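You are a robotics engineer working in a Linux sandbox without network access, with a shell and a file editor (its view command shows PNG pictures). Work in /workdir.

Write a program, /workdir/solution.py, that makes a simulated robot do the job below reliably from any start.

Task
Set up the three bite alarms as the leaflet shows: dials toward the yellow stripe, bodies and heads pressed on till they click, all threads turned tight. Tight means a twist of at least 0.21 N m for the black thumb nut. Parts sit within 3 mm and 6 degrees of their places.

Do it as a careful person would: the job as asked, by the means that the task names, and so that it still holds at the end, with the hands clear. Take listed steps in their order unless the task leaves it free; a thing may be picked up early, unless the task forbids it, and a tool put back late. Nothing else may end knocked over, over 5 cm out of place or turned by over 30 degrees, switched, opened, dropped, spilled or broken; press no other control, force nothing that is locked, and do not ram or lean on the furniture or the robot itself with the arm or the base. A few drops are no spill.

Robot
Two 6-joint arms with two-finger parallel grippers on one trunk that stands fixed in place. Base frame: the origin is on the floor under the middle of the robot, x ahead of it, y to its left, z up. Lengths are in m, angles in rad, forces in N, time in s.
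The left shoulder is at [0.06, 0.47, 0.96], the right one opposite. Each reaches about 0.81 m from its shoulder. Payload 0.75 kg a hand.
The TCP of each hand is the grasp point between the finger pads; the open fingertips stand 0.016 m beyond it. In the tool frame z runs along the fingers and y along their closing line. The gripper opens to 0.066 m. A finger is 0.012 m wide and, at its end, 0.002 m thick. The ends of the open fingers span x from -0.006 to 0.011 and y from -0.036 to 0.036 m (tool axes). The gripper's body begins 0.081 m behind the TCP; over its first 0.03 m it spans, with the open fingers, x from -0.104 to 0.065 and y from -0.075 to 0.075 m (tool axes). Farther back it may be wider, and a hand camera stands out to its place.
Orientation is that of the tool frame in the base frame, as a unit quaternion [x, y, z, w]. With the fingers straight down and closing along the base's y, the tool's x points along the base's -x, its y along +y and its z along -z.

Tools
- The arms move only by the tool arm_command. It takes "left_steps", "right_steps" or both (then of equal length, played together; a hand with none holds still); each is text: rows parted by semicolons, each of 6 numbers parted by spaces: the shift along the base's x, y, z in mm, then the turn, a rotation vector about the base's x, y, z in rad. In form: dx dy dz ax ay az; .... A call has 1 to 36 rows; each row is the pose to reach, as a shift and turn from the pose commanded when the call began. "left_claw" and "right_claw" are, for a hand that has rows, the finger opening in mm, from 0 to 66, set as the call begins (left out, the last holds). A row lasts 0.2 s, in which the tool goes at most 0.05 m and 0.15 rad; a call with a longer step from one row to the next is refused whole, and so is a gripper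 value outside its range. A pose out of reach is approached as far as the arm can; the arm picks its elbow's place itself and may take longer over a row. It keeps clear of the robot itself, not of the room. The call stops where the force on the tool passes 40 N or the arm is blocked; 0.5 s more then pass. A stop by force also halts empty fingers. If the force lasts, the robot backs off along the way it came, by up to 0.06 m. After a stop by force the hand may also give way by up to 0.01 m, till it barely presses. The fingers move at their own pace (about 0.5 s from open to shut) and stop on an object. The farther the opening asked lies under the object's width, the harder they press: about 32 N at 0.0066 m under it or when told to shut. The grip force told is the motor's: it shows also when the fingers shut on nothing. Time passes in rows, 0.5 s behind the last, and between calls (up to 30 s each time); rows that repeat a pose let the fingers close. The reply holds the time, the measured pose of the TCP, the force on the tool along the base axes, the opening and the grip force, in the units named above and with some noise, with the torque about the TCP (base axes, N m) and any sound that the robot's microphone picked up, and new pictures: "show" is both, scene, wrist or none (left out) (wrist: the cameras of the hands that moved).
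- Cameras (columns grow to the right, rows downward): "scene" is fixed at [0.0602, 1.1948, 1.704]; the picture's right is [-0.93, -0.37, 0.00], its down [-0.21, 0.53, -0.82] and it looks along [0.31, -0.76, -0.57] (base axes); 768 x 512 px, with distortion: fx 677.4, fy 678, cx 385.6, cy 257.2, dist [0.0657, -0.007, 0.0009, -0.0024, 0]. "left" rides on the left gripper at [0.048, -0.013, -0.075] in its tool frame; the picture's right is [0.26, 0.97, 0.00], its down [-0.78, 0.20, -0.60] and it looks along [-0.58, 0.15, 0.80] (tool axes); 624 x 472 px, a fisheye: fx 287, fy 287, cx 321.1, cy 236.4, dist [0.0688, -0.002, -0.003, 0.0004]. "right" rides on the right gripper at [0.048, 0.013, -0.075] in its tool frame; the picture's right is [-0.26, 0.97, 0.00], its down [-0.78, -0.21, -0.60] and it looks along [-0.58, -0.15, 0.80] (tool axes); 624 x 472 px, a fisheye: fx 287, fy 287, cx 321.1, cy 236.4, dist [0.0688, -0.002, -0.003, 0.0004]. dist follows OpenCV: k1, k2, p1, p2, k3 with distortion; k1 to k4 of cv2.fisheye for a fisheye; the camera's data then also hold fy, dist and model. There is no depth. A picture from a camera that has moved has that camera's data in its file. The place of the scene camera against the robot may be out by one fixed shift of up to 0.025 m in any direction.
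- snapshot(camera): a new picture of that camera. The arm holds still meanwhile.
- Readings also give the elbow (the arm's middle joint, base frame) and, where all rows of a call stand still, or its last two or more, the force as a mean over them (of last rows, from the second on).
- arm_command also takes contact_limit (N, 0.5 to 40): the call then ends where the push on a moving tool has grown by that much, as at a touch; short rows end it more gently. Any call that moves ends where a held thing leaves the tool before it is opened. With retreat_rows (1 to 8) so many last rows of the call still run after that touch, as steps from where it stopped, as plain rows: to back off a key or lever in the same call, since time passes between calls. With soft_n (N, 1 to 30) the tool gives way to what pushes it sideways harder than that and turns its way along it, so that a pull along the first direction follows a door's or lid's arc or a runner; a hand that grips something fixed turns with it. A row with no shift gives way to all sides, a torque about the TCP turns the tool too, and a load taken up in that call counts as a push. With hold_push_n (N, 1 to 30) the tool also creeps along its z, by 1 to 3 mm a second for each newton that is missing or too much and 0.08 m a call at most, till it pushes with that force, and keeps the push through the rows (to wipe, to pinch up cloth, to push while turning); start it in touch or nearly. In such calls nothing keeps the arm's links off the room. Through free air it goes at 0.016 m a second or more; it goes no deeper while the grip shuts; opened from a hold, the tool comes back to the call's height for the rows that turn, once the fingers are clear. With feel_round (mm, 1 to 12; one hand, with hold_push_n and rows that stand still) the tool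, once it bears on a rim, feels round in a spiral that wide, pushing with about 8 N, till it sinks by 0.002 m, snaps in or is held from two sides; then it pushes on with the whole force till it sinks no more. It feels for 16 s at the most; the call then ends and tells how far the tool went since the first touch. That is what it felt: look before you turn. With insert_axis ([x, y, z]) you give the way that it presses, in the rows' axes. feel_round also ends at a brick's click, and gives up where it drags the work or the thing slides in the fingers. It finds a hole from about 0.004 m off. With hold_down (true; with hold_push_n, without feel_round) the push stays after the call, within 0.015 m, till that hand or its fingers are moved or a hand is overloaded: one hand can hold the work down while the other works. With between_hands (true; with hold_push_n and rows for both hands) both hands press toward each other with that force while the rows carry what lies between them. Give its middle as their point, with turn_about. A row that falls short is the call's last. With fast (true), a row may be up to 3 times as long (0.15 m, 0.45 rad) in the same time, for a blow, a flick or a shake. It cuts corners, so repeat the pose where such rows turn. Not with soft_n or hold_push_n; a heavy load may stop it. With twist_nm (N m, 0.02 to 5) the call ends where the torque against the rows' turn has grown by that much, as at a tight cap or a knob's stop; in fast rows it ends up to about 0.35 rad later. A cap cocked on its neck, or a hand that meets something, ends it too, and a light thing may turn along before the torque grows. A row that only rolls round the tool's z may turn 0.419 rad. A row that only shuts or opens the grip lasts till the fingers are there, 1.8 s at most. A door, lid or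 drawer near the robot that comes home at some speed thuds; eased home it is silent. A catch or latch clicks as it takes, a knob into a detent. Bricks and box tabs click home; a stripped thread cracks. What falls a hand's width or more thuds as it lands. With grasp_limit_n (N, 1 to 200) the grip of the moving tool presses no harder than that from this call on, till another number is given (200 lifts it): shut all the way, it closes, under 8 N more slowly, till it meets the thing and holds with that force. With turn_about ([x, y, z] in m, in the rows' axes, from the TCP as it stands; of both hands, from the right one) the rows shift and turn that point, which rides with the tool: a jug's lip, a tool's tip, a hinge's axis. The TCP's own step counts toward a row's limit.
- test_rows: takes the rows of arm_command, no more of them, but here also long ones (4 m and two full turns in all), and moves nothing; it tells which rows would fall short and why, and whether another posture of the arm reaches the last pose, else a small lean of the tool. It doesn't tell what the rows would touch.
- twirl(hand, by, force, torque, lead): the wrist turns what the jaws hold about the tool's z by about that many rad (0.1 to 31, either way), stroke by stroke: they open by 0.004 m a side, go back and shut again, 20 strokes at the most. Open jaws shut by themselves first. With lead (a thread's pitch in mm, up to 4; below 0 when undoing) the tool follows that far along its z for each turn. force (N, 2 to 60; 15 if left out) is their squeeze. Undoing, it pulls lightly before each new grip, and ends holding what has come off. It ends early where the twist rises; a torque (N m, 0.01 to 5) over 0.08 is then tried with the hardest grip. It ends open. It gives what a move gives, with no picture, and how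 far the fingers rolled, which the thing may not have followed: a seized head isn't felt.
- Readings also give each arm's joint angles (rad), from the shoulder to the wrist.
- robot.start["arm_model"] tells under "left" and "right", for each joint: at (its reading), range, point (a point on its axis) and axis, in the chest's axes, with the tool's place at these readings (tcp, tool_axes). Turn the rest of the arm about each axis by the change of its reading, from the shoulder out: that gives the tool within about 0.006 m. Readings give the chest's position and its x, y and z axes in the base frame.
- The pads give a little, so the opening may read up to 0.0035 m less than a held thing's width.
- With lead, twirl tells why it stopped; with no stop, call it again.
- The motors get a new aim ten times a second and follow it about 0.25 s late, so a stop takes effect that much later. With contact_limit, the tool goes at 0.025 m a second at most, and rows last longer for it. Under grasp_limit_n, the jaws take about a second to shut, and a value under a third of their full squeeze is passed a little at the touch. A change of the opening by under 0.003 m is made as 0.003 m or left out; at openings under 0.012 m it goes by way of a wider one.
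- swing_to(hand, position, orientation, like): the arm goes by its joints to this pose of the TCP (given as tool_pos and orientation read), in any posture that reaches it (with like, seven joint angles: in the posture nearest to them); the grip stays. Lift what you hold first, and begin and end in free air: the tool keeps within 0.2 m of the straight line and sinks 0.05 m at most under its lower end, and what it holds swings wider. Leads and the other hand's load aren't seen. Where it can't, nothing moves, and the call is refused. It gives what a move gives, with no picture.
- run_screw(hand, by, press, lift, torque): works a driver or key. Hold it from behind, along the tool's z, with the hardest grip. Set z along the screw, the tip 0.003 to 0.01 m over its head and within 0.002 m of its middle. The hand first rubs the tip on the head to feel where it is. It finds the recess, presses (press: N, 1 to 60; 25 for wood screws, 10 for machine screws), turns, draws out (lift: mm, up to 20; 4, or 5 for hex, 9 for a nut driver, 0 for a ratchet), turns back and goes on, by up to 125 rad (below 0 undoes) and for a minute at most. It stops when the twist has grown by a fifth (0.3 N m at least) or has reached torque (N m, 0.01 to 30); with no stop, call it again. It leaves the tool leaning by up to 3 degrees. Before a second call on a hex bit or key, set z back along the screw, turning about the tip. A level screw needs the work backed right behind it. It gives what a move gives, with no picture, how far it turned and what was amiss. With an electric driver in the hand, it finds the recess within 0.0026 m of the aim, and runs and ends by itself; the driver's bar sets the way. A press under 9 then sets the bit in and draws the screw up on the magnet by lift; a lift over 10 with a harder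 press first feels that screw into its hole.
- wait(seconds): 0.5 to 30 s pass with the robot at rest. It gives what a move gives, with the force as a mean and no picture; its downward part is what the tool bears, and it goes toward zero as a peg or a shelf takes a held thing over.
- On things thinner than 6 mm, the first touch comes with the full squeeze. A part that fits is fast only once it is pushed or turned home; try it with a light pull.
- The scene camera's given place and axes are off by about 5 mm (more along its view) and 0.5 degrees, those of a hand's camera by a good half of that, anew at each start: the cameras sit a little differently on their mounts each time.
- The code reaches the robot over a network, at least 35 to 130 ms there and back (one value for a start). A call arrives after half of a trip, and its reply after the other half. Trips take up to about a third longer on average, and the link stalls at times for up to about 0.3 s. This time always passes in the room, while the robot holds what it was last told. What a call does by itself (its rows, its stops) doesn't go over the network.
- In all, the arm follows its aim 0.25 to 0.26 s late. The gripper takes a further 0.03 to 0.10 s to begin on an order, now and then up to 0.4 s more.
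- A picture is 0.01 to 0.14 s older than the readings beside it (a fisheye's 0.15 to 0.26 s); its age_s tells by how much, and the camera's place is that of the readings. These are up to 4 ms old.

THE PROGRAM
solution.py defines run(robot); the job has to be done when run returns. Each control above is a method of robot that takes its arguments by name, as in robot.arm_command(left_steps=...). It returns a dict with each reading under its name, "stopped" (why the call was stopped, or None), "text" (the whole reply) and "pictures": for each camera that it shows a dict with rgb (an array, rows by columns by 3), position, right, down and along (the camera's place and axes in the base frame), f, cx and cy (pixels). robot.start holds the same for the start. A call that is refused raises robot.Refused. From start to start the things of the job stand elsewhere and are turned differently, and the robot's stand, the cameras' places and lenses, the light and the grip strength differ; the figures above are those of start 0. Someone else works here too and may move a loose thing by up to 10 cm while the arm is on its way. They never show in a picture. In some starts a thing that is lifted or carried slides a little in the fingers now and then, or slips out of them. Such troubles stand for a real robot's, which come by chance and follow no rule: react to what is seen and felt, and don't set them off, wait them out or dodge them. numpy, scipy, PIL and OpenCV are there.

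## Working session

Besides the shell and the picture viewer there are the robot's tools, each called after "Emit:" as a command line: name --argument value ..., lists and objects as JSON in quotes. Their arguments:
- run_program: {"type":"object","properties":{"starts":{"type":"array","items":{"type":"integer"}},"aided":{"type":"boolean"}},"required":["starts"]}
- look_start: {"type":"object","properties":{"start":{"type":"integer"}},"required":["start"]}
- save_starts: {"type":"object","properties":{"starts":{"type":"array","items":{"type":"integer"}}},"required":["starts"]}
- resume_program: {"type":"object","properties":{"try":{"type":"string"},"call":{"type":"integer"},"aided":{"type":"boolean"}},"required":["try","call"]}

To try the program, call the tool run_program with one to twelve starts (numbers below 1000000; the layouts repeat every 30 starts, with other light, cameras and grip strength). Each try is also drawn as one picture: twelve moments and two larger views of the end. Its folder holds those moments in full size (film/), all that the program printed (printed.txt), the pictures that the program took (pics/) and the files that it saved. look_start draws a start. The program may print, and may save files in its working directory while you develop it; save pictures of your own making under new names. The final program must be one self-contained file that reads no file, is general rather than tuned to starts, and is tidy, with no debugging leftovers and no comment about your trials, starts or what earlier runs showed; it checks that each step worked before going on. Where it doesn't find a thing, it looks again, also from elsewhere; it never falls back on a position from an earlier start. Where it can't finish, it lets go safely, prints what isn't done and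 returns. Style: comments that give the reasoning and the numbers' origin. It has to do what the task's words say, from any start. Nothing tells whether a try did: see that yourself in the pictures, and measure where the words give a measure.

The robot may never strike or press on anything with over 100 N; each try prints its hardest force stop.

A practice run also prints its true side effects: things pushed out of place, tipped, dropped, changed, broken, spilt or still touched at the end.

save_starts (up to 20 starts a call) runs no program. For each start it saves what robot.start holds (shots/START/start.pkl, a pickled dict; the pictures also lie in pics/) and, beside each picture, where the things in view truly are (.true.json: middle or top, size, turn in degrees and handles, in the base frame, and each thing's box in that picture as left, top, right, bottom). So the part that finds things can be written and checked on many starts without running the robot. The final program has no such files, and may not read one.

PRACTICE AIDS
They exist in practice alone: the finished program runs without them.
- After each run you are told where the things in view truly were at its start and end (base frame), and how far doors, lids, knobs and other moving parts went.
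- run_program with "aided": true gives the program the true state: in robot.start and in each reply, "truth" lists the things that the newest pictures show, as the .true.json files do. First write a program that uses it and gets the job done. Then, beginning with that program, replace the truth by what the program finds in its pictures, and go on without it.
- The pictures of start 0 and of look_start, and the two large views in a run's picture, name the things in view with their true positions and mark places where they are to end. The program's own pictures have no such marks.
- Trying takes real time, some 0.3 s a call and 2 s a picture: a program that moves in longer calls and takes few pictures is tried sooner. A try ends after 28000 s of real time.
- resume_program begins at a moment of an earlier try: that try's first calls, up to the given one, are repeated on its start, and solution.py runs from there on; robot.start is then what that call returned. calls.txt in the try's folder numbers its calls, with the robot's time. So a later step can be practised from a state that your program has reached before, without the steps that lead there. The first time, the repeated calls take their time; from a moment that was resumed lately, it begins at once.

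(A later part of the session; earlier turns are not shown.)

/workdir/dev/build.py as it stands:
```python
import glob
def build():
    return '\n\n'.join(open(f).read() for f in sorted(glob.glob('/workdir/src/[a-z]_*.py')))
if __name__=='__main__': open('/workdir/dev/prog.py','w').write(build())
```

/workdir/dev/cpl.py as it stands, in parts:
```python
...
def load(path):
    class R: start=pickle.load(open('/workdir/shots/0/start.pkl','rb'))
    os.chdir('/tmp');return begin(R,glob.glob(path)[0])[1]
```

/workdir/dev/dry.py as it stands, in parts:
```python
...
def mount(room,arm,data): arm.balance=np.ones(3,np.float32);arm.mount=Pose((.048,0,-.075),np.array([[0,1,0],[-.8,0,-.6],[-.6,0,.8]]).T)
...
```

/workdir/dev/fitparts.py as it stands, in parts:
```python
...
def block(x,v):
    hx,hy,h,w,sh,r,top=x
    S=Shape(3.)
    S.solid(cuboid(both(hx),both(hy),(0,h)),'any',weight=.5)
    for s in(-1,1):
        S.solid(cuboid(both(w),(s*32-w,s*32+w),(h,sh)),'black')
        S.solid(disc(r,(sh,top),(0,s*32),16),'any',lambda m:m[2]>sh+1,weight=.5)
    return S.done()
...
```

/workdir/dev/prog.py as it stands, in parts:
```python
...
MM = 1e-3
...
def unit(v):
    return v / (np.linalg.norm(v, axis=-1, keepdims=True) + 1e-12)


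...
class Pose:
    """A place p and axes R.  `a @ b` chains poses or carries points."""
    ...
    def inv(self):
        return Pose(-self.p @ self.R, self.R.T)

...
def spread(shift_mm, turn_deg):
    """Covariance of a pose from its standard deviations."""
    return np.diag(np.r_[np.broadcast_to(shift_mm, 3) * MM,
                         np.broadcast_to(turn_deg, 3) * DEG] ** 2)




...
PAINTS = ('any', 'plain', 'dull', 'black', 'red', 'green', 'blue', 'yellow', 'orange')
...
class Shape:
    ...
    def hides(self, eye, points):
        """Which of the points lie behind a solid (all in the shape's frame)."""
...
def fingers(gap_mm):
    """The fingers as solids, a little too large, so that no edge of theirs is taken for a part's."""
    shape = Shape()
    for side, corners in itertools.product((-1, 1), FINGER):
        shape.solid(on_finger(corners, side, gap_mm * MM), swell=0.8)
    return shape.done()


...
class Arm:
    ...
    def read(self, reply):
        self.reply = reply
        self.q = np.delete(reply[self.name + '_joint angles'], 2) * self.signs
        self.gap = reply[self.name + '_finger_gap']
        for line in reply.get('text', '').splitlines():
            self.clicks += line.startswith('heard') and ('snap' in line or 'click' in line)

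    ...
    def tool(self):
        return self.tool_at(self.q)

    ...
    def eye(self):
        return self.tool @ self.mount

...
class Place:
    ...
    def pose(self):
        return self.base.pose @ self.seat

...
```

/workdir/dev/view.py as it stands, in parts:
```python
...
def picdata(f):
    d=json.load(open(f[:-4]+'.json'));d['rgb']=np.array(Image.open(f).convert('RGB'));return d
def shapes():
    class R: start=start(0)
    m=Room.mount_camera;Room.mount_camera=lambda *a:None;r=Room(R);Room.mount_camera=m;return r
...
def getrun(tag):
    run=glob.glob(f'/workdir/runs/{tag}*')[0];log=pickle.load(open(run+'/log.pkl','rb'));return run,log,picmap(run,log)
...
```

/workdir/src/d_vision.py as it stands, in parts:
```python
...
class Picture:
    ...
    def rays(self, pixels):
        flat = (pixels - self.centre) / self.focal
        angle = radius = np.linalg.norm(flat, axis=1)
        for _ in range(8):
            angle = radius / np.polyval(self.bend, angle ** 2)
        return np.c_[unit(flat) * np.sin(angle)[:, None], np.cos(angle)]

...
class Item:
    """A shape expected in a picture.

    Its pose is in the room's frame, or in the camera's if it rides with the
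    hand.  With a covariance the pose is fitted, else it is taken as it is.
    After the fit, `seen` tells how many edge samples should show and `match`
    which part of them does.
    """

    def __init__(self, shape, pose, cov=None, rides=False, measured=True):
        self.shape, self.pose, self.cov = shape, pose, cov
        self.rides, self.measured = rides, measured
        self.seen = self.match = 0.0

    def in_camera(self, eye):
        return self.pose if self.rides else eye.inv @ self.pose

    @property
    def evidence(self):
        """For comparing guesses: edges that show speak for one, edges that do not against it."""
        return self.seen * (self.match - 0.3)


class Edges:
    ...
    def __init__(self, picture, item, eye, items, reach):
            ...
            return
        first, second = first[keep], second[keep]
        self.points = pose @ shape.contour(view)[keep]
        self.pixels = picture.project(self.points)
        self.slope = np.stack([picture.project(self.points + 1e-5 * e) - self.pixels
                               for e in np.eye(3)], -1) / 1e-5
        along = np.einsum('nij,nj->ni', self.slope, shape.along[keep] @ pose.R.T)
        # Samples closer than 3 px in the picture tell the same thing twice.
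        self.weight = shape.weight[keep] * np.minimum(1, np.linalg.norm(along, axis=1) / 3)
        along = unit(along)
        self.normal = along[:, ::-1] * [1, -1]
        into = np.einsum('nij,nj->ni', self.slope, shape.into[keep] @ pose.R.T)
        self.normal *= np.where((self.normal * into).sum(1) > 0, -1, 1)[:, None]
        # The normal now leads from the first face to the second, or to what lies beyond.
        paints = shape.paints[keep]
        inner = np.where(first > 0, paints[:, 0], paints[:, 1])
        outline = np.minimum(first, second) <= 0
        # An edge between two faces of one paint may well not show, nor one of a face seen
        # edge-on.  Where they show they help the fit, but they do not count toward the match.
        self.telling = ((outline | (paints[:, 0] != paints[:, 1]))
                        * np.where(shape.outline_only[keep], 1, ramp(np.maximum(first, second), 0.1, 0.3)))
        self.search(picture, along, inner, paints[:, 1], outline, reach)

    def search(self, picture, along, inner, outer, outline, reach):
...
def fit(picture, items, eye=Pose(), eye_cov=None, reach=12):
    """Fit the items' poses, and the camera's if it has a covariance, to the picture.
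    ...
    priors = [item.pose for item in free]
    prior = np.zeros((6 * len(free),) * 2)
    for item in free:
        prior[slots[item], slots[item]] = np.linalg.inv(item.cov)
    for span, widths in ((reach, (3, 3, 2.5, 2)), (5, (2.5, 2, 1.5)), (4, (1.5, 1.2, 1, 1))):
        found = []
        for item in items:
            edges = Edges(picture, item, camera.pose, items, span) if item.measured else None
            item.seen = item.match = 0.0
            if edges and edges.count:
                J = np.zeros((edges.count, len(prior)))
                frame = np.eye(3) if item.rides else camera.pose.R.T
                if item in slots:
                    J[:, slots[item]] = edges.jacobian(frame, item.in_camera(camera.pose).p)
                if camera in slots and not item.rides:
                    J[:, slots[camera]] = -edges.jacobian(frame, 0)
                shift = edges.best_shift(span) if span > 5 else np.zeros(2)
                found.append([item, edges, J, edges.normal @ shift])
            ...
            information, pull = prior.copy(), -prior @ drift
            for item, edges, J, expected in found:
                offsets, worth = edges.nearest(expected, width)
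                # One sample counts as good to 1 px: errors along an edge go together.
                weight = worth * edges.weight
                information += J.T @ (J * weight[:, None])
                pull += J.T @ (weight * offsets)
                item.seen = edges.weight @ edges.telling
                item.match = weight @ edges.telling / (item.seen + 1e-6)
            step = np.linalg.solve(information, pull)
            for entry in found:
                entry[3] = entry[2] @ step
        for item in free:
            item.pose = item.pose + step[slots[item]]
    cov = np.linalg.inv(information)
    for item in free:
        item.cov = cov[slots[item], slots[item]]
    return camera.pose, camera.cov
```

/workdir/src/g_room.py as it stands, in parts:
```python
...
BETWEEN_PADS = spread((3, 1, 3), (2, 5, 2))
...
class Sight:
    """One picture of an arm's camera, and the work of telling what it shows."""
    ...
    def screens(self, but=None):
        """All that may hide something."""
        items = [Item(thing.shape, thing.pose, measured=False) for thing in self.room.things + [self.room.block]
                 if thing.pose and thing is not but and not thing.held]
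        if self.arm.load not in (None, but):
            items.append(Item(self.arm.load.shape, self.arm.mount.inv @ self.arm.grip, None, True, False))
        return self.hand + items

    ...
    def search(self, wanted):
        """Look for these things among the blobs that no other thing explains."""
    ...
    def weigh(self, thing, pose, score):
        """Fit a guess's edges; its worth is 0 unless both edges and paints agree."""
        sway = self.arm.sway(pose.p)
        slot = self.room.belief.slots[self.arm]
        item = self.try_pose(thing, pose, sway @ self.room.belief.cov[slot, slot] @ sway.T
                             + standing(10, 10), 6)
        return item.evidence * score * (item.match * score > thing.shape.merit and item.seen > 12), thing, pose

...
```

```bash
cd /workdir; grep -E "take|SLID" runs/019_start[013]/notes.txt | awk -F: '{print substr($1,10,6) $2}' | grep -v "^$" | cut -c1-100 | awk '/take/{print;c=0;next} c<2{print;c++}' | head -120
```

```text
start0 15 take green head left -90 15 26 [542. 280.   0.]
start0 24 take post right 0 20 85 [ 617. -280.    6.]
start0 33 take post left 0 30 85 [378.  47.  -0.]
start0 38   SLID [ 0.8  0.1 -0.6 -1.9 -3.8 -0.8] gap 15.0 seen 0.74
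start0 39   SLID [ 4.3  0.1  6.3 -0.3  1.4 -1.2] gap 15.0 seen 0.79
start0 50 take post left 0 60 85 [ 430. -147.    0.]
start0 59 take post right 90 55 85 [ 616. -213.    6.]
start0 65   SLID [21.2 -0.3 17.4  0.1  1.4  0.2] gap 6.5 seen 0.68
start0 66   SLID [12.6  0.   6.8 -5.  -1.  -3.4] gap 6.3 seen 0.92
start0 73 take bar left 0 50 21 [458.  85.   1.]
start0 78   SLID [ 2.6  0.   2.5  0.3 -0.6  0. ] gap 10.5 seen 0.58
start0 82 take bar left 0 50 21 [591.  55. 110.]
start0 91 take nut left -30 30 12.5 [ 344. -106.   -0.]
start0208 take nut left -75 40 12.5 [592. 125. 123.]
start0349 take nut left -75 40 12.5 [592. 125. 123.]
start0483 take nut left -75 40 12.5 [592. 125. 123.]
start0621 take nut left -75 40 12.5 [592. 125. 123.]
start0747 take nut left -75 40 12.5 [592. 125. 123.]
start1 12 take blue body left 0 10 52 [578. 227.  -0.]
start1 21 take green head left 0 40 26 [683. 199.  -0.]
start1 29 take post right 0 15 85 [ 611. -282.    6.]
start1 38 take post left 0 30 60 [381.  -0.   0.]
start1 44   SLID [ 8.7  0.5 14.5 -0.1 -0.2 -0.2] gap 15.2 seen 0.72
start1 45   SLID [ 2.2  0.   2.3 -0.  -1.6 -0.1] gap 15.2 seen 0.67
start1 54 take post right 0 20 85 [ 613. -217.    6.]
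start1 60   SLID [ 2.1  0.2  3.  -0.  -1.7  0.4] gap 15.2 seen 0.86
start1 63 take post left 0 30 60 [379.  -1.   0.]
start3 12 take blue head left 0 10 26 [542. 299.   0.]
start3 22 take nut right 15 15 12.5 [ 563. -131.    0.]
start3 31 take blue body left 0 15 52 [597. 215.  -0.]
start3 40 take post right 0 15 85 [ 610. -288.    6.]
start3 49 take post left -90 30 85 [479. -51.  -0.]
start3 60 take post right 90 55 60 [ 611. -223.    6.]
start3 72 take bar left 0 50 21 [439.  46.   0.]
start3 81 take nut right 15 10 12.5 [ 429. -154.   -0.]
start3 90 take nut left 0 35 12.5 [380. -49.  -0.]
start3209 take nut left 0 35 12.5 [591. 116. 122.]
start3213   SLID [ 1.4  0.2  1.4  1.4 -4.6 -0.8] gap 28.3 seen 0.71
start3215   SLID [ 0.4  0.1  4.3 -0.2 -1.  -0.3] gap 28.5 seen 0.55
start3344 take nut left -75 35 12.5 [591. 115. 122.]
start3470 take nut left 0 35 12.5 [591. 115. 123.]
start3548 take nut right -15 45 12.5 [ 565. -301.   -0.]
start3716 take nut right 60 45 12.5 [590. -24. 123.]
start3782 take red body left 0 20 52 [464. 393.  -0.]
start3794 take green body left 0 45 52 [442. 470.  -0.]
start3811 take blue body left 0 10 52 [477. 304.   0.]
start3820 take blue body right 0 40 40 [379. 102.  -0.]
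start3833 take battery right 90 10 38 [ 426. -236.    0.]
start3843 take battery left 0 25 38 [432. -45.   0.]
start3855 take battery left 0 30 38 [589. 185. 166.]
start3862   SLID [ 0.3 -1.3 -4.  -0.2 -4.2 -0. ] gap 25.3 seen 0.79
start3881 take battery left 0 25 38 [384. -50.   0.]
start3892   SLID [-0.3  0.2 -0.1  0.1 -5.  -0.5] gap 25.3 seen 0.72
start3897 take battery left 0 25 38 [376. -47.   0.]
start3908 take battery left 0 30 38 [588. 185. 166.]
start3923 take battery left 0 30 38 [433. -50.   0.]
```

```bash
cd /workdir; grep -h HEARD runs/019*/notes.txt; sed -n '/== left post/,/== left nut/p' runs/019_start3/notes.txt | cut -c1-120; sed -n '/== red body/,$p' runs/019_start3/notes.txt | cut -c1-120 | head -75
```

```text
791 HEARD heard: snap
808 HEARD heard: snap
830 HEARD heard: snap
 40 == left post clock 116 real 136 wait 108
 40 take post right 0 15 85 [ 610. -288.    6.]
 45   took gap 15.1 [ 1.5 -0.4 -0.9  0.1  0.1 -0.8] m0.80
 49   put [480. -50.   0.] [-1.3 -0.8 -0.1  0.1 -0.1 -0.2] seen 0.82
 49 take post left -90 30 85 [479. -51.  -0.]
 55   took gap 15.1 [-1.2  0.9 -0.9 -0.3 -0.3  0.3] m0.81
 57   enter [-0.9 -0.2 22.9 -0.4  0.2  0.2] F [ 2.1 -1.4  2.4] m0.74 base seen 0.52
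 58   seat [-0.9 -0.5 -0.4 -0.4 -0.   0.5] F [ 3.9 -4.  10.2] m0.77 base seen 0.46
 60   left [-0.5 -0.3 -0.3  0.2 -0.4  0.6] seen 0.79
 60 == right post clock 175 real 200 wait 163
 60 take post right 90 55 60 [ 611. -223.    6.]
 62   doubt bar 0.32
 65   took gap 15.1 [-0.5  1.   0.7 -1.2 -0.2  0.7] m0.91
 67   enter [-0.  -0.4 24.5  0.8 -0.9 -0.7] F [4.5 5.  3.4] m0.91 base seen 0.78
 68   seat [-0.7 -0.1 -0.1  0.9 -0.3 -0.7] F [-1.1 -3.   8.7] m0.89 base seen 0.77
 70   left [-0.8 -0.1 -0.5  0.3  0.2 -0.6] seen 0.90
 70 == bar clock 210 real 237 wait 196
 72 take bar left 0 50 21 [439.  46.   0.]
 73   doubt blue head 0.20
 76   took gap 10.6 [ 2.3 -0.   0.1  0.1 -1.1 -0.3] m0.64
 78   enter [-3.9  2.2  7.3  0.9  1.6 -0. ] F [-5.3  6.1 -1.5] m0.61 base seen 0.63
 79   seat [-0.3  0.2  0.9 -0.  -0.  -0.3] F [-3.   1.9 10.3] m0.64 base seen 0.63
 81   left [-1.2  0.1  1.1 -0.  -0.8 -0. ] seen 0.60
 81 == left nut clock 246 real 281 wait 236
782 == red body clock 2547 real 2954 wait 2829
782 take red body left 0 20 52 [464. 393.  -0.]
787   took gap 43.0 [ 0.7  0.1 -1.6  0.2 -0.4 -0. ] m0.76
790   enter [-0.1  1.4  2.1  0.8  0.1  0.5] F [-2.6  2.2  0.3] m0.61 base seen 0.63
791 HEARD heard: snap
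792   snap [ 0.6  1.2 -1.   0.  -0.3  0.4] F [ 6.2 -4.8  4.4] m0.62 base seen 0.63
794   left [-1.3  0.5 -1.   0.   2.4  0.2] seen 0.68
794 == green body clock 2578 real 2996 wait 2867
794 take green body left 0 45 52 [442. 470.  -0.]
801   took gap 43.0 [-3.1  0.3  0.1  0.1 -0.6  0.1] m0.84
806   enter [0.1 0.8 2.4 0.6 0.  0.8] F [-0.7  0.2  1.9] m0.74 base seen 0.54
808 HEARD heard: snap
809   snap [ 0.5  0.3 -0.8  0.1 -0.7  0.3] F [-0.7  0.8 -1.7] m0.64 base seen 0.54
811   left [ 1.   0.5 -1.   0.1 -0.4  0. ] seen 0.66
811 == blue body clock 2620 real 3050 wait 2916
811 take blue body left 0 10 52 [477. 304.   0.]
816   doubt plate 0.38
816   took gap 43.0 [-1.  -0.1 -0.2  0.3  0.1 -0.2] m0.80
820   put [380. 100.   0.] [-1.   1.6 -0.  -0.1  0.2  0.1] seen 0.67
820 take blue body right 0 40 40 [379. 102.  -0.]
825   took gap 43.0 [ 0.7 -0.3  0.   0.3 -0.3  0.1] m0.85
827   enter [-0.4 -0.7  2.4 -0.4 -0.2 -0.3] F [0.7 0.2 2. ] m0.81 base seen 0.72
830 HEARD heard: snap
831   snap [ 0.2 -0.8 -1.8  0.7 -0.9 -0.8] F [-6.8 -5.6 -5.2] m0.71 base seen 0.68
833   left [ 0.6 -0.4 -1.5  0.2 -0.5 -0.2] seen 0.75
833 == red battery clock 2679 real 3126 wait 2984
833 take battery right 90 10 38 [ 426. -236.    0.]
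837   took gap 16.3 [ 1.   0.6 -1.1 -0.8  0.6  0.3] m0.72
843   put [430. -50.   0.] [ 2.2  4.6  0.1 -0.1  0.  -0. ] seen 0.68
843 take battery left 0 25 38 [432. -45.   0.]
848   took gap 25.3 [ 0.1 -1.  -2.8  1.5  0.  -0. ] m0.82
851   enter [-2.3 -0.2 13.3  0.5  1.6  0.4] F [-2.7  1.9  0.4] m0.73 base seen 0.66
852   seat [-2.4  0.   2.5  0.1  0.4  0.1] F [ 6.  -3.6 16. ] m0.80 base seen 0.64
853   seat [-2.4  0.3  2.2  0.2  0.3  0.2] F [ 6.4 -4.3 22.6] m0.82 base seen 0.66
855   left [-2.3 -0.5  3.1  1.   1.6  0.2] seen 0.80
855 PRINT red battery: the battery does not sit right
855 take battery left 0 30 38 [589. 185. 166.]
862   SLID [ 0.3 -1.3 -4.  -0.2 -4.2 -0. ] gap 25.3 seen 0.79
862   took gap 25.3 [-0.  -1.2  0.2 -0.2 -3.5 -0. ] m0.79
864   enter [ 1.8  0.5 31.9  0.2 -1.1  0.2] F [-3.4  2.6  9.3] m0.72 base seen 0.67
865   enter [ 1.3  0.9 31.9  0.1 -1.3  0.3] F [-1.8  1.3 12.4] m0.71 base seen 0.66
866   enter [ 0.4  1.2 31.8  0.2 -1.3 -0.3] F [ 2.9 -1.3 15.4] m0.72 base seen 0.65
867   enter [ 1.4  0.2 32.4 -0.4 -1.1 -0.2] F [ 3.9 -1.9 15.6] m0.72 base seen 0.66
868   enter [ 0.   0.4 31.9 -0.1 -1.1 -0.1] F [ 2.1 -1.  14.1] m0.71 base seen 0.65
869   enter [ 0.7 -0.7 31.7  0.5 -1.4 -0.2] F [ 1.9  0.4 14.3] m0.69 base seen 0.65
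870   enter [-4.8 -0.8 18.1 -0.1  0.9  0.5] F [ 3.1 -0.8  4.4] m0.54 base seen 0.66
871   seat [-3.  -0.5  4.7 -0.  -0.5 -0.5] F [ 3.4 -2.7 16.8] m0.74 base seen 0.63
872   seat [-3.  -0.6  4.2 -0.1 -0.3 -0.4] F [-9.4  5.5 16.3] m0.77 base seen 0.64
873   seat [-3.  -0.5  4.1 -0.2 -0.2 -0.3] F [-6.5  4.3 22.9] m0.79 base seen 0.64
874   seat [-3.5 -0.1  3.4 -0.2 -0.3 -0.1] F [-9.4  5.9 26.9] m0.77 base seen 0.63
874 PRINT red battery: the battery does not go home
881   put [380. -50.   0.] [ 3.5  0.2  0.1  0.1  0.1 -0.6] seen 0.66
881 take battery left 0 25 38 [384. -50.   0.]
885   took gap 25.5 [ 0.2  0.6 -2.3 -1.4 -0.6  0.5] m0.85
888   enter [-3.2 -0.4 15.9  0.4  1.4  0.5] F [ 0.9 -0.4  3.5] m0.70 base seen 0.65
889   seat [-2.2  0.2  3.4  0.2 -0.5 -0.3] F [ 5.2 -4.1 16.3] m0.81 base seen 0.63
890   seat [-2.8  0.5  3.3 -0.1  0.1 -0.2] F [-7.5  3.8 15.8] m0.83 base seen 0.65
891   seat [-2.6  0.5  2.4 -0.3 -0.2 -0.4] F [-0.7  0.2 24.1] m0.83 base seen 0.63
892   SLID [-0.3  0.2 -0.1  0.1 -5.  -0.5] gap 25.3 seen 0.72
892   seat [-0.7  1.   2.2 -0.2 -4.5  0.5] F [-7.3  4.8 26.1] m0.72 base seen 0.63
892 PRINT red battery: the battery does not go home
897   put [380. -50.   0.] [-4.2  3.5  0.1  0.   0.1 -0.8] seen 0.69
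897 take battery left 0 25 38 [376. -47.   0.]
901   took gap 25.3 [-1.5 -0.3 -2.   0.3 -0.3  0.1] m0.84
903   enter [-2.8 -0.3 15.7 -0.1  1.6  0.1] F [-1.6 -0.1  1.6] m0.72 base seen 0.66
904   seat [-1.9 -0.   2.8  0.2 -0.4  0. ] F [ 6.6 -3.7 16.3] m0.86 base seen 0.62
905   seat [-2.4  0.2  2.7  0.1 -0.1  0.3] F [-5.4  3.2 16.2] m0.84 base seen 0.63
906   seat [-1.8  0.3  2.1 -0.2 -0.   0.4] F [ 4.7 -3.9 30.3] m0.83 base seen 0.62
908   left [-2.7 -0.5  3.4  0.8  0.4  0.2] seen 0.81
908 PRINT red battery: the battery does not sit right
908 take battery left 0 30 38 [588. 185. 166.]
912   took gap 25.3 [-1.2 -0.4  0.1  0.6 -2.5  0.3] m0.81
914   enter [-2.6 -0.  13.3  0.5  1.6 -0.1] F [ 1.6 -1.5  2.7] m0.74 base seen 0.66
915   seat [-1.9  0.2  2.6 -0.1 -0.5 -0.1] F [ 6.3 -4.  16.3] m0.80 base seen 0.63
916   seat [-2.   0.2  2.5 -0.2 -0.6  0.1] F [-7.1  4.3 15.6] m0.82 base seen 0.62
```

```bash
cd /workdir; for s in 0 3; do echo S$s; awk '/stroke/{printf "%s/%s%s ",$4,$6,($7!=""?"!":"")} /  nut /{gsub(/[\[\]]/," ");printf "<%s> ",$5} /PRINT|==/{print ""} /sweep/{printf "sweep %s %s %s: ",$3,$4,$5}' runs/019_start$s/notes.txt | grep . ; done
```

```text
S0
sweep 35 30 -95: 0.17/28.0 0.17/28.0 0.14/28.5 <7.2> 0.15/28.8 0.13/28.8 0.17/28.3 <5.8> 0.17/28.0 0.12/28.5 0.11/28.8 <4.6> 0.20/28.8 -0.07/28.5 0.08/28.3 <3.3> 0.13/28.3 0.18/28.5 0.01/28.8 <1.7> 0.06/28.8 <1.4> 0.14/28.5 <0.8> 0.64/28.3 <1.> 0.40/28.0 <1.1> 0.28/27.0 <0.9> 0.40/27.5 <0.7> -0.02/0.0! <0.7> 0.52/27.5 <0.7> 0.25/28.0 <0.6> -0.07/0.0! <0.8> 0.19/28.3 <0.7> 
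sweep 35 30 -95: -0.09/24.0! <0.6> -0.05/0.0! <0.3> -0.09/0.0! <0.4> -0.05/0.0! <0.4> -0.13/0.0! <0.5> -0.12/24.3! <0.4> -0.24/24.3! <0.2> -0.11/0.0! <0.5> -0.14/24.5! <0.5> -0.11/24.5! <0.4> -0.09/0.0! <0.5> -0.08/24.5! <0.6> -0.19/24.8! <0.6> -0.04/24.8! <0.7> -0.14/0.0! <0.7> -0.21/24.8! <0.7> -0.13/0.0! <0.7> -0.15/0.0! <0.9> -0.16/0.0! <0.9> -0.13/0.0! <0.8> -0.11/0.0! <0.7> -0.07/0.0! <0.7> -0.15/0.0! <0.9> -0.11/0.0! <0.9> -0.18/0.0! <0.9> -0.18/0.0! <0.9> 
sweep 35 30 -95: -0.15/0.0! <0.7> -0.14/0.0! <0.6> -0.15/0.0! <0.6> -0.15/0.0! <0.6> -0.16/0.0! <0.7> -0.13/0.0! <0.5> -0.14/0.0! <0.5> 0.65/28.5 <0.7> -0.17/0.0! <0.6> -0.13/0.0! <0.5> -0.12/0.0! <0.7> -0.14/0.0! <0.6> 0.59/28.3 <0.6> -0.12/0.0! <0.9> -0.17/0.0! <0.7> -0.12/0.0! <0.8> -0.04/0.0! <0.7> -0.17/0.0! <0.6> -0.03/28.5! <0.8> 0.72/28.3 <0.7> -0.17/0.0! <0.7> -0.13/0.0! <0.6> 0.62/28.0 <0.9> 0.66/28.0 <0.7> 0.53/28.3 <0.9> 0.66/28.0 <0.7> 
sweep 35 30 -95: -0.11/24.0! <0.6> -0.15/0.0! <0.6> -0.13/0.0! <0.5> -0.15/0.0! <0.7> -0.15/0.0! <0.4> -0.15/0.0! <0.5> 0.37/26.7 <0.6> -0.13/0.0! <0.5> 0.01/0.0! <0.4> -0.01/0.0! <0.5> -0.01/0.0! <0.3> -0.10/0.0! <0.5> -0.07/0.0! <0.6> -0.21/24.3! <0.5> 0.50/27.5 <0.4> 0.58/27.5 <0.5> -0.14/0.0! <0.5> -0.11/0.0! <0.6> -0.03/0.0! <0.6> -0.17/0.0! <0.6> -0.13/0.0! <0.7> -0.15/24.0! <0.7> -0.07/28.3! <0.8> -0.17/0.0! <0.8> 0.36/28.0 <0.9> -0.10/0.0! <0.9> 
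sweep 35 30 -95: 0.10/28.3 <0.8> 0.40/28.3 <1.> -0.17/0.0! <0.9> -0.22/28.5! <1.2> 0.61/27.5 <1.> 0.50/27.5 <1.> 0.33/28.3 <1.> -0.19/0.0! <0.9> -0.08/0.0! <1.1> 0.54/27.5 <1.1> -0.19/24.3! <0.9> -0.18/24.3! <1.> 0.18/28.3 <1.> 0.33/28.5 <1.1> 0.28/28.3 <1.> 0.49/27.5 <1.1> 0.29/28.3 <1.> -0.10/24.3! <1.> -0.19/24.3! <1.2> 0.31/28.5 <0.9> 0.46/27.5 <0.8> -0.18/24.5! <1.> 0.31/28.5 <1.> 0.01/24.8! <1.1> -0.06/0.0! <0.9> 0.27/28.5 <0.9> 
sweep 35 30 -95: -0.05/0.0! -0.07/0.0! -0.01/0.0! <9.2> -0.02/0.0! 0.01/0.0! 0.04/0.0! <9.2> 0.02/0.0! -0.03/0.0! -0.10/0.0! <9.2> -0.09/0.0! -0.09/0.0! -0.06/0.0! <9.2> 0.02/0.0! -0.02/0.0! 0.00/0.0! <1.3> -0.03/0.0! <1.1> -0.15/24.3! <0.8> -0.04/24.3! <1.> -0.10/24.8! <0.9> -0.15/24.5! <1.> 0.35/28.5 <1.> -0.03/28.3! <0.9> -0.21/24.8! <0.9> 0.19/24.3! <0.9> -0.28/24.5! <1.> -0.12/24.5! <0.7> 
S3
sweep 40 30 -100: -0.07/28.2 -0.09/28.8 -0.13/28.3 <6.3> -0.08/28.2 0.17/28.8 -0.06/28.3 <4.8> -0.06/28.3 0.14/28.8 -0.08/28.3 <3.9> -0.11/28.3 -0.04/28.8 0.17/28.2 <2.5> 0.00/28.3 0.18/28.8 -0.09/28.2 <1.> 0.16/28.5 0.15/28.5 <0.6> 0.30/28.1 <0.4> 0.22/27.4 0.21/27.4 <0.3> -0.14/25.3! <0.1> 0.15/27.6 <0.2> 0.39/27.6 0.34/27.6 <0.3> 0.05/28.6 <0.2> -0.12/0.0! <0.4> 0.30/28.3 0.26/28.3 <0.2> -0.11/0.0! <0.2> 
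sweep 40 30 -100: 0.02/0.0 -0.09/0.0! -0.09/0.0! <8.9> -0.13/0.0! -0.11/0.0! -0.09/0.0! <8.9> -0.09/0.0! -0.12/0.0! -0.11/0.0! <8.9> -0.10/0.0! -0.11/0.0! -0.14/0.0! <8.9> -0.09/0.0! -0.11/0.0! -0.10/0.0! <0.5> -0.10/0.0! <0.5> -0.13/0.0! <0.5> -0.46/25.3! <0.4> 0.17/25.2 <0.5> -0.09/0.0! <0.3> -0.11/24.8 -0.03/24.8 <0.4> -0.14/0.0! <0.4> -0.11/0.0! <0.5> 0.65/28.1 0.56/28.1 <0.5> -0.10/0.0! <0.4> 
sweep 40 30 -100: -0.16/0.0! <0.6> 0.53/28.1 <0.3> 0.33/28.1 <0.4> 0.18/28.1 <0.7> 0.10/28.1 <0.5> 0.42/27.4 <0.3> 0.53/27.4 <0.5> -0.14/25.8! <0.5> -0.14/0.0! <0.6> 0.61/27.4 <0.5> -0.15/0.0! <0.5> 0.38/28.2 <0.5> 0.23/28.2 <0.6> -0.09/25.5! <0.5> -0.02/25.0! <0.7> 0.33/27.4 <0.6> 0.40/27.4 <0.6> 0.20/27.4 <0.6> -0.13/0.0! <0.7> -0.16/0.0! <0.7> -0.23/24.4! <0.5> -0.10/25.6! <0.6> 0.18/27.4 <0.7> -0.08/25.3! <0.6> -0.15/24.6! <0.5> 
sweep 40 30 -100: -0.21/24.4! <0.4> -0.14/0.0! <0.7> 0.06/25.3! <0.7> 0.37/28.6 <0.7> -0.12/0.0! <0.7> 0.28/27.8 <0.6> -0.12/0.0! <0.8> -0.11/0.0! <0.7> -0.33/25.0! <0.6> -0.39/25.0! <0.7> 0.31/27.8 <0.7> -0.13/0.0! <0.6> -0.08/25.6! <0.7> -0.36/25.8! <0.8> 
sweep 45 80 0: 0.12/28.8 0.01/28.5 0.13/28.2 <7.5> 0.10/28.6 0.06/28.3 0.13/28.2 <6.6> 0.04/28.8 0.02/28.5 0.15/28.1 <5.8> -0.10/28.6 0.08/28.5 0.12/28.1 <4.9> 0.15/28.6 0.13/28.6 0.15/28.1 <4.> 0.14/28.6 0.16/28.6 -0.05/28.1 <3.4> 0.19/28.6 0.16/28.6 0.18/28.1 <2.7> 0.11/28.6 0.12/28.6 0.08/28.1 <1.5> 0.04/28.6 <1.4> 0.11/28.6 <1.2> -0.18/28.1 <0.8> 0.29/28.3 <0.7> 0.34/28.3 <0.8> 0.31/26.7 <0.8> 0.06/27.8 <0.8> -0.05/28.3 <0.4> 0.12/27.4 <0.7> 0.22/28.3 <0.7> 0.03/27.6 <0.5> 0.05/27.6 <0.5> 0.37/27.8 <0.6> 0.35/27.4 <0.5> 0.14/28.6 <0.6> 
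sweep 45 80 0: 0.28/27.9 <0.4> 0.40/28.6 <0.5> 0.31/28.1 <0.8> 0.36/28.1 <0.7> 0.20/28.1 <0.5> -0.19/28.2! <0.8> 0.40/28.2 <0.7> 0.29/28.2 <0.6> 0.43/28.8 <0.6> 0.50/28.3 <0.7> -0.08/28.3 <0.9> -0.22/28.1! <0.8> -0.19/28.1! <0.7> 
```

```bash
cd /workdir; python dev/view.py 019_start3 846:c 848:c 848:rc 853:c 855:c 855:rc
```

```text
(no output)
```

View /tmp/a.png

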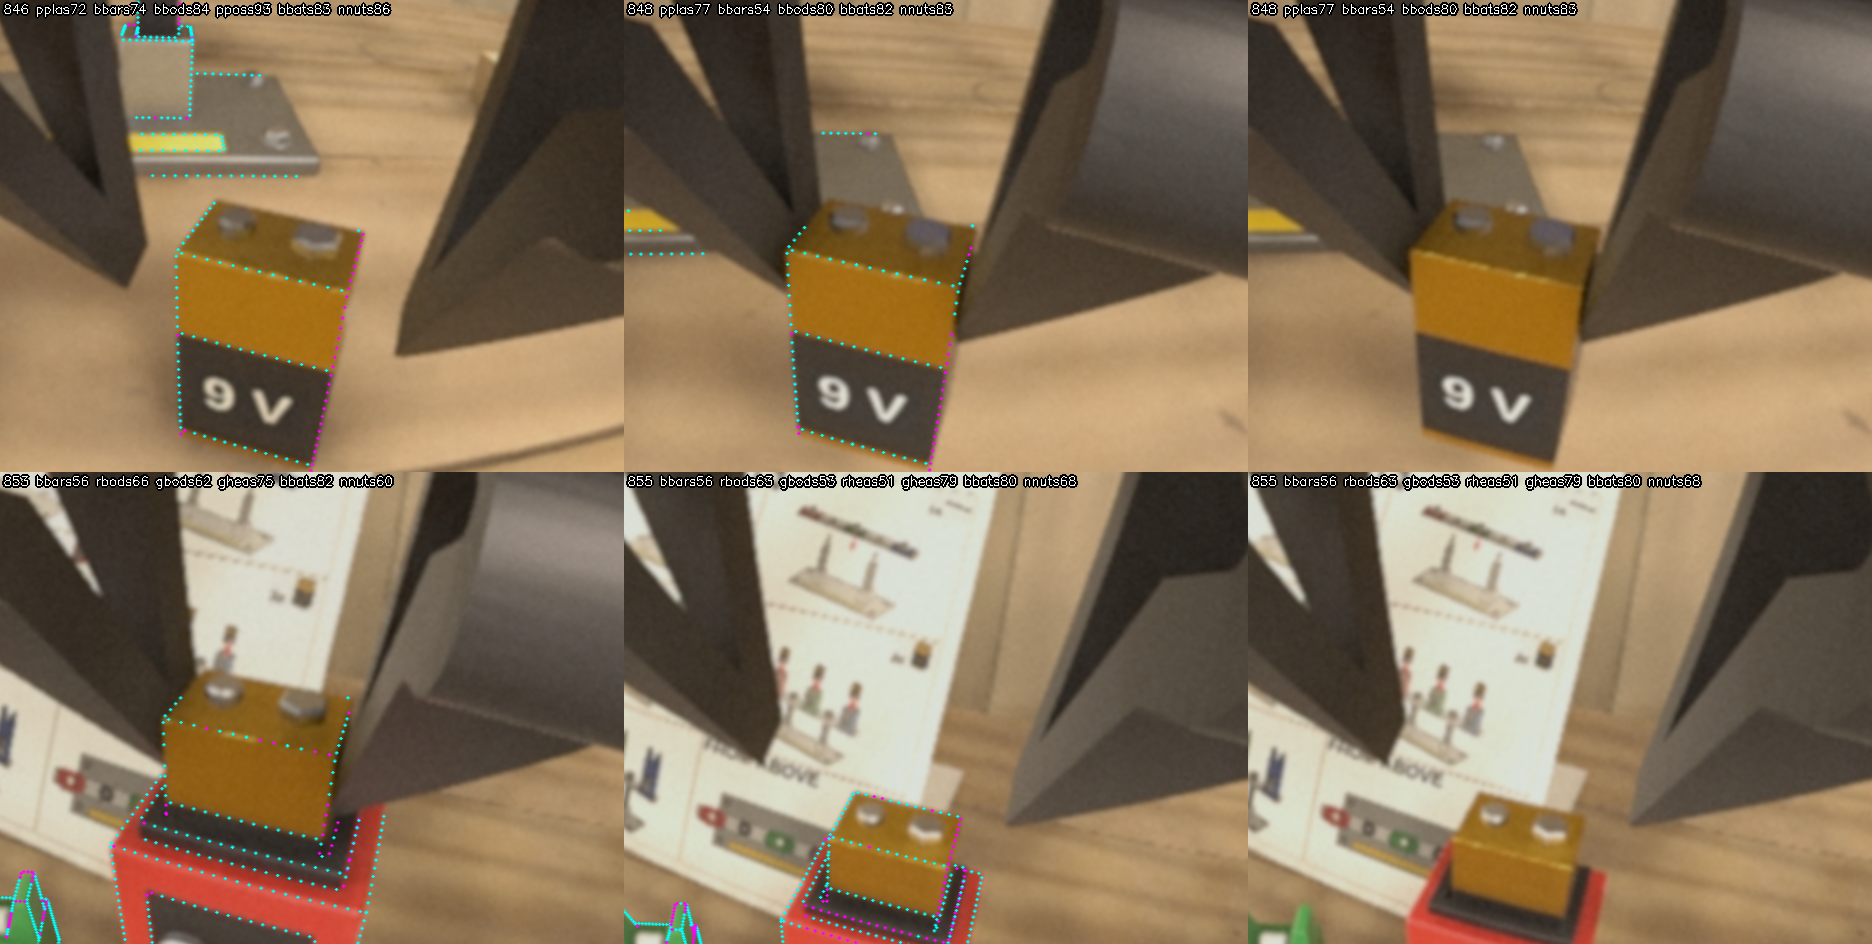

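```bash
cd /workdir; ls shots/0 shots/0/pics; python -c "
import json,glob
d=json.load(open(glob.glob('shots/0/pics/*scene*.true.json')[0]))
print(type(d)); 
for t in (d if isinstance(d,list) else d.get('things',d))[:5]: print(t)
"; ls runs/019_start3 runs/019_start3/pics | head -40; sed -n '/== left post/,/== right post/p' runs/019_start1/notes.txt | cut -c1-120
```

```text
shots/0:
pics
start.pkl

shots/0/pics:
000_left.json
000_left.png
000_left.true.json
000_right.json
000_right.png
000_right.true.json
000_scene.json
000_scene.png
000_scene.true.json
<class 'dict'>
{'name': 'square post', 'centre': [0.61, -0.218, 0.81], 'size': [0.016, 0.016, 0.128], 'yaw': -90.0, 'tilt': 0, 'foot_top_z': [0.746, 0.874], 'box': [385, 169, 393, 207]}
{'name': 'square post', 'centre': [0.61, -0.282, 0.81], 'size': [0.016, 0.016, 0.128], 'yaw': -90.0, 'tilt': 0, 'foot_top_z': [0.746, 0.874], 'box': [394, 158, 402, 195]}
{'name': 'buzz bar', 'centre': [0.456, 0.081, 0.754], 'size': [0.35, 0.026, 0.028], 'yaw': -90.0, 'tilt': 0, 'foot_top_z': [0.74, 0.768], 'box': [369, 247, 435, 346]}
{'name': 'alarm battery', 'centre': [0.384, -0.256, 0.764], 'size': [0.026, 0.018, 0.048], 'yaw': -110.0, 'tilt': 0, 'foot_top_z': [0.74, 0.788], 'box': [471, 206, 483, 228]}
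{'name': 'alarm battery', 'centre': [0.646, -0.279, 0.764], 'size': [0.026, 0.018, 0.048], 'yaw': -81.0, 'tilt': 0, 'foot_top_z': [0.74, 0.788], 'box': [380, 184, 385, 203]}
runs/019_start3:
calls.txt
cp_012_survey.pkl
cp_040_making_way.pkl
cp_060_left_post.pkl
cp_070_right_post.pkl
cp_081_bar.pkl
cp_548_left_nut.pkl
cp_782_right_nut.pkl
cp_794_red_body.pkl
cp_811_green_body.pkl
cp_833_blue_body.pkl
film
film.png
log.pkl
notes.txt
pics
printed.txt
solution.py

runs/019_start3/pics:
000_left.json
000_left.png
000_right.json
000_right.png
000_scene.json
000_scene.png
003_left.json
003_left.png
005_left.json
005_left.png
007_left.json
007_left.png
008_left.json
008_left.png
010_left.json
010_left.png
013_right.json
013_right.png
014_right.json
 29 == left post clock 89 real 106 wait 81
 29 take post right 0 15 85 [ 611. -282.    6.]
 34   took gap 15.2 [-1.5  0.5 -1.8 -0.6 -0.9  0.5] m0.81
 38   put [380.  -0.   0.] [ 1.3 -0.4  0.  -0.  -0.1  0.5] seen 0.88
 38 take post left 0 30 60 [381.  -0.   0.]
 43   took gap 15.2 [-0.5  1.6 -0.1 -1.8 -0.1  0.1] m0.89
 44   SLID [ 8.7  0.5 14.5 -0.1 -0.2 -0.2] gap 15.2 seen 0.72
 45   SLID [ 2.2  0.   2.3 -0.  -1.6 -0.1] gap 15.2 seen 0.67
 45   enter [-2.9  3.7 14.7  0.7 -0.5  0.1] F [-4.3  3.6  1. ] m0.67 base seen 0.61
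 46   SLID [-1.8 -0.2 -0.5 -0.7  7.   1.5] gap 15.2 seen 0.69
 46   seat [-6.   4.  13.3  1.7  5.9 -1.5] F [-10.5   8.   16.2] m0.69 base seen 0.62
 47   SLID [ 1.8  0.1  0.1 -0.5  9.8 -0.9] gap 15.2 seen 0.67
 47   seat [-6.   3.7  9.5 -0.1  8.8  0.8] F [12.2 -6.1 22.6] m0.67 base seen 0.68
 48   SLID [ 5.8 -2.2 -7.9 -1.1  3.2  1.8] gap 15.2 seen 0.54
 48   seat [-9.2  6.2 -2.7  2.2  3.1 -0.1] F [13.5 -8.3 21.1] m0.54 base seen 0.81
 49   SLID [-0.4  0.9  2.  -0.6  4.7 -0.4] gap 15.2 seen 0.55
 49   seat [-6.9  6.2 -6.1  0.6  5.6  0.7] F [ 7.  -2.9 22.1] m0.55 base seen 0.77
 49 PRINT left post: the post does not go home
 51   SLID [-0.4 -0.6 -1.   1.5  6.8 -0.4] gap 15.2 seen 0.55
 54   doubt post 0.20
 54   put [480. 250.   0.] [-4.6  0.8  0.   0.   0.  -0.8] missed 0.20
 54 take post right 0 20 85 [ 613. -217.    6.]
 59   took gap 15.2 [-0.4 -0.2 -2.3 -0.2  0.3 -0.1] m0.86
 60   SLID [ 2.1  0.2  3.  -0.  -1.7  0.4] gap 15.2 seen 0.86
 63   put [380.  -0.   0.] [-1.2 -1.1  0.  -0.  -0.1  0.6] seen 0.89
 63 take post left 0 30 60 [379.  -1.   0.]
 68   took gap 15.2 [ 0.9  0.5 -1.2 -0.1  0.4  0.6] m0.87
 71   enter [ 0.2  0.3 30.5 -0.  -0.  -0.3] F [-4.   3.4  6.5] m0.84 base seen 0.65
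 72   enter [-1.7 -0.6 25.  -0.6  0.2 -0.6] F [ 4.2 -2.6  4.1] m0.81 base seen 0.63
 73   seat [-0.9  0.2 -0.4 -0.3 -0.1  1.5] F [-1.7  1.6  7.8] m0.74 base seen 0.75
 75   left [-0.2  0.2 -0.1  0.1 -0.6  0.8] seen 0.89
 75 == right post clock 232 real 257 wait 216
```

```bash
cd /workdir; python - <<'E'
import re
p='src/d_vision.py';s=open(p).read()
s=s.replace("""        self.seen = self.match = 0.0

    def in_camera(self, eye):
        return self.pose if self.rides else eye.inv @ self.pose

    @property
    def evidence(self):
        \"\"\"For comparing guesses: edges that show speak for one, edges that do not against it.\"\"\"
        return self.seen * (self.match - 0.3)
""","""        self.seen = self.match = self.evidence = 0.0

    def in_camera(self, eye):
        return self.pose if self.rides else eye.inv @ self.pose
""")
s=s.replace("""    After the fit, `seen` tells how many edge samples should show and `match`
    which part of them does.
""","""    After the fit, `seen` tells how many edge samples should show and `match`
    which part of them does.  `evidence` is for comparing guesses: edges that
    show speak for one, edges that do not against it.
""")
s=s.replace("""        self.weight = shape.weight[keep] * np.minimum(1, np.linalg.norm(along, axis=1) / 3)
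""","""        self.length = np.minimum(1, np.linalg.norm(along, axis=1) / 3)
        self.weight = shape.weight[keep] * self.length
""")
s=s.replace("""        self.search(picture, along, inner, paints[:, 1], outline, reach)
""","""        # Nor does a dark outline show against the black fingers.
        dark = outline & ((inner == PAINTS.index('dull')) | (inner == PAINTS.index('black')))
        if dark.any():
            beyond = picture.rays(self.pixels[dark] + 3 * self.normal[dark])
            for other in items:
                if other.rides and other is not item:
                    self.telling[dark] *= ~other.shape.hides(other.pose.inv.p, other.pose.inv @ beyond)
        self.search(picture, along, inner, paints[:, 1], outline, reach)
""")
s=s.replace("""            item.seen = item.match = 0.0
            if edges""","""            item.seen = item.match = item.evidence = 0.0
            if edges""")
s=s.replace("""                item.match = weight @ edges.telling / (item.seen + 1e-6)
""","""                item.match = weight @ edges.telling / (item.seen + 1e-6)
                item.evidence = (edges.length * edges.telling) @ (worth - 0.45)
""")
open(p,'w').write(s)
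p='src/g_room.py';s=open(p).read()
s=s.replace("return item.evidence * score * (item.match * score > thing.shape.merit and item.seen > 12), thing, pose","good = item.match * score > thing.shape.merit and item.seen > 12\n        return item.seen * (item.match - 0.3) * score * good, thing, pose")
open(p,'w').write(s)
E
python dev/build.py
cat > dev/loadtest.py <<'E'
"""evidence of slid hypotheses for the looks with a load"""
import sys;sys.path.insert(0,'/workdir/dev')
from view import *
np.set_printoptions(suppress=True,linewidth=200,precision=1)
R=shapes()
def mm(v): return np.r_[v[:3]*1000,np.degrees(v[3:])].round(1)
class A: pass
def setup(l,PM):
    a=A();a.balance,a.eye,a.gap,a.mount,a.tool=l['balance'],l['eye'],l['gap'],l['mount'],l['tool'];a.load=R.things[l['load']];a.grip=l['grip']
    for t,(_,p,held,_,_) in zip(R.things,l['things']): t.pose,t.held=p,held
    R.block.pose=l['block']
    return a,Sight(R,a,picdata(PM[l['n']]))
def fitted(S,a,grip,cov):
    turned=np.kron(np.eye(2),a.mount.R.T)
    it=Item(a.load.shape,a.mount.inv@grip,turned@cov@turned.T,True);fit(S.picture,[it]+S.screens(a.load),S.eye,reach=16);it.grip=a.mount@it.pose;return it
if __name__=='__main__':
  for tag in sys.argv[2:]:
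    run,log,PM=getrun(tag);prev=None;k=0
    for l in log['looks']:
        k=k+1 if prev and prev['load']==l['load'] else 0
        if l['load'] is not None and sys.argv[1] in R.things[l['load']].name and k<2:
            if k==0: ref=l['tool'].inv@Pose((0,0,0)) ; p=prev['things'][l['load']][1]; ref=prev['tool'].inv@p
            a,S=setup(l,PM);down=unit(-a.tool.R[2]*(1,0,1));out=[]
            if k==0: ref=Pose(ref.p*(1,1,1),ref.R); ref=fitted(S,a,ref,spread(2,3)).grip
            for s in(0,-12,6,12,18,24,30):
                it=fitted(S,a,ref+down*s*MM,BETWEEN_PADS);out.append('%4.0f@%3.0f'%(it.evidence,((it.grip@(0,0,.05)-ref@(0,0,.05))@down)*1000))
            print(tag[-6:],l['n'],a.load.name,'tilt %.0f'%np.degrees(np.arccos(-a.tool.R[2,2])),' '.join(out))
        prev=l
E
export OMP_NUM_THREADS=1; python dev/loadtest.py post 019_start0 019_start1 019_start3 019_start4
```

```text
start0 29 post tilt 20   33@  0   13@-12   28@  4   20@ 12   15@ 17    5@ 23   -2@ 30
start0 30 post tilt 17   31@ -0   19@-10   28@  5   32@ 11   21@ 13   -0@ 23   -6@ 27
start0 38 post tilt 30   30@ -0   10@-12   27@  6   23@ 10   13@ 17    5@ 22   -5@ 30
start0 39 post tilt 25   30@  0    5@-11   26@  8   23@ 12   20@ 16    9@ 22   -5@ 28
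start0 54 post tilt 59   37@  0   10@-14   25@  5   17@ 12   12@ 19    9@ 22    3@ 28
start0 55 post tilt 60   31@  0   11@-13   20@  7   20@ 13   11@ 19    9@ 23    3@ 28
start0 65 post tilt 55    6@ -0   -1@-12    6@  6    7@ 13    6@ 20    7@ 22    9@ 28
start0 66 post tilt 56    1@ -1   -5@-13    1@  4    2@ 11    1@ 18    5@ 22    7@ 28
start1 34 post tilt 14   30@  0   11@-12   22@  6   19@ 14   16@ 16    5@ 23    0@ 27
start1 35 post tilt 14   29@ -0   16@-11   23@  5   11@ 14    5@ 18   -4@ 26   -8@ 31
start1 43 post tilt 30   31@  0    8@-12   23@  6    9@ 12   -3@ 18   -4@ 23   -9@ 27
start1 44 post tilt 29   30@ -0   13@-12   17@  7   18@ 14   21@ 18   -0@ 27   -0@ 30
start1 59 post tilt 20   33@ -0   15@-11   23@  6   19@ 11   13@ 17    4@ 23   -2@ 30
start1 60 post tilt 20   30@  0   13@-10   33@  4   27@ 10   14@ 17    7@ 22   -5@ 31
start1 68 post tilt 30   30@  0    9@-12   16@  7   10@ 13   -1@ 18   -6@ 27   -8@ 30
start1 69 post tilt 30   25@  0    8@-12   19@  6   12@ 14    3@ 17   11@ 27    0@ 28
start3 45 post tilt 15   30@  0   10@-12   25@  4   16@ 12   14@ 15    4@ 23    1@ 27
start3 46 post tilt 15   30@ -0    9@-12   25@  4   11@ 14   17@ 16   -1@ 23  -11@ 33
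start3 55 post tilt 30   29@  0    9@-11   25@  6   14@ 11    8@ 18    3@ 23   -2@ 31
start3 56 post tilt 29   23@  2    4@-13   17@  6   19@ 13   17@ 16    8@ 23    2@ 30
start3 65 post tilt 55   37@  0   11@-11   13@  7    9@ 12    4@ 19   -0@ 26   -1@ 30
start3 66 post tilt 54   39@  0    7@-12   16@  6   14@ 13   -1@ 18   -2@ 26   -3@ 31
start4 27 post tilt 15   32@  0   15@-11   22@  6   20@ 15   16@ 17    3@ 26   -1@ 31
start4 28 post tilt 14   31@  0   11@-12   26@  5    7@ 15   12@ 16   -6@ 26  -11@ 31
start4 36 post tilt 31   31@  0   16@-12   29@  8   27@ 13   20@ 20    7@ 27    4@ 33
start4 37 post tilt 28   29@ -0   10@-13   25@  7   21@ 12   14@ 19   12@ 26    8@ 32
start4 51 post tilt 30   25@ -0    8@-12   17@  6    9@ 12    3@ 17    1@ 24    1@ 28
start4 52 post tilt 30   22@  0    6@-12   16@  6   16@ 13    9@ 18   12@ 24    5@ 29
start4 66 post tilt 30   25@  0    4@-12   27@  5   10@ 12   14@ 17    0@ 25   -1@ 31
start4 67 post tilt 29   27@  0    6@-12   23@  6   16@ 13   11@ 18    6@ 24    9@ 31
start4 81 post tilt 30   34@  0   15@-12   30@  7   26@ 12   21@ 19    5@ 29    2@ 33
start4 82 post tilt 28   27@  0   13@-10   21@  6   38@ 13   16@ 18   27@ 24    8@ 32
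start4 97 post tilt 20   30@  0   12@-11   26@  5   21@ 13   13@ 17    5@ 23   -2@ 30
start4 98 post tilt 16   29@  0   11@-12   23@  5   10@ 12    1@ 18   -4@ 21  -11@ 30
start4 106 post tilt 30   33@  0   28@-14   30@  4   27@ 14   11@ 22    6@ 27    4@ 33
start4 107 post tilt 28   29@  0   26@-10   22@  7   42@ 12   40@ 18   14@ 26    8@ 34
```

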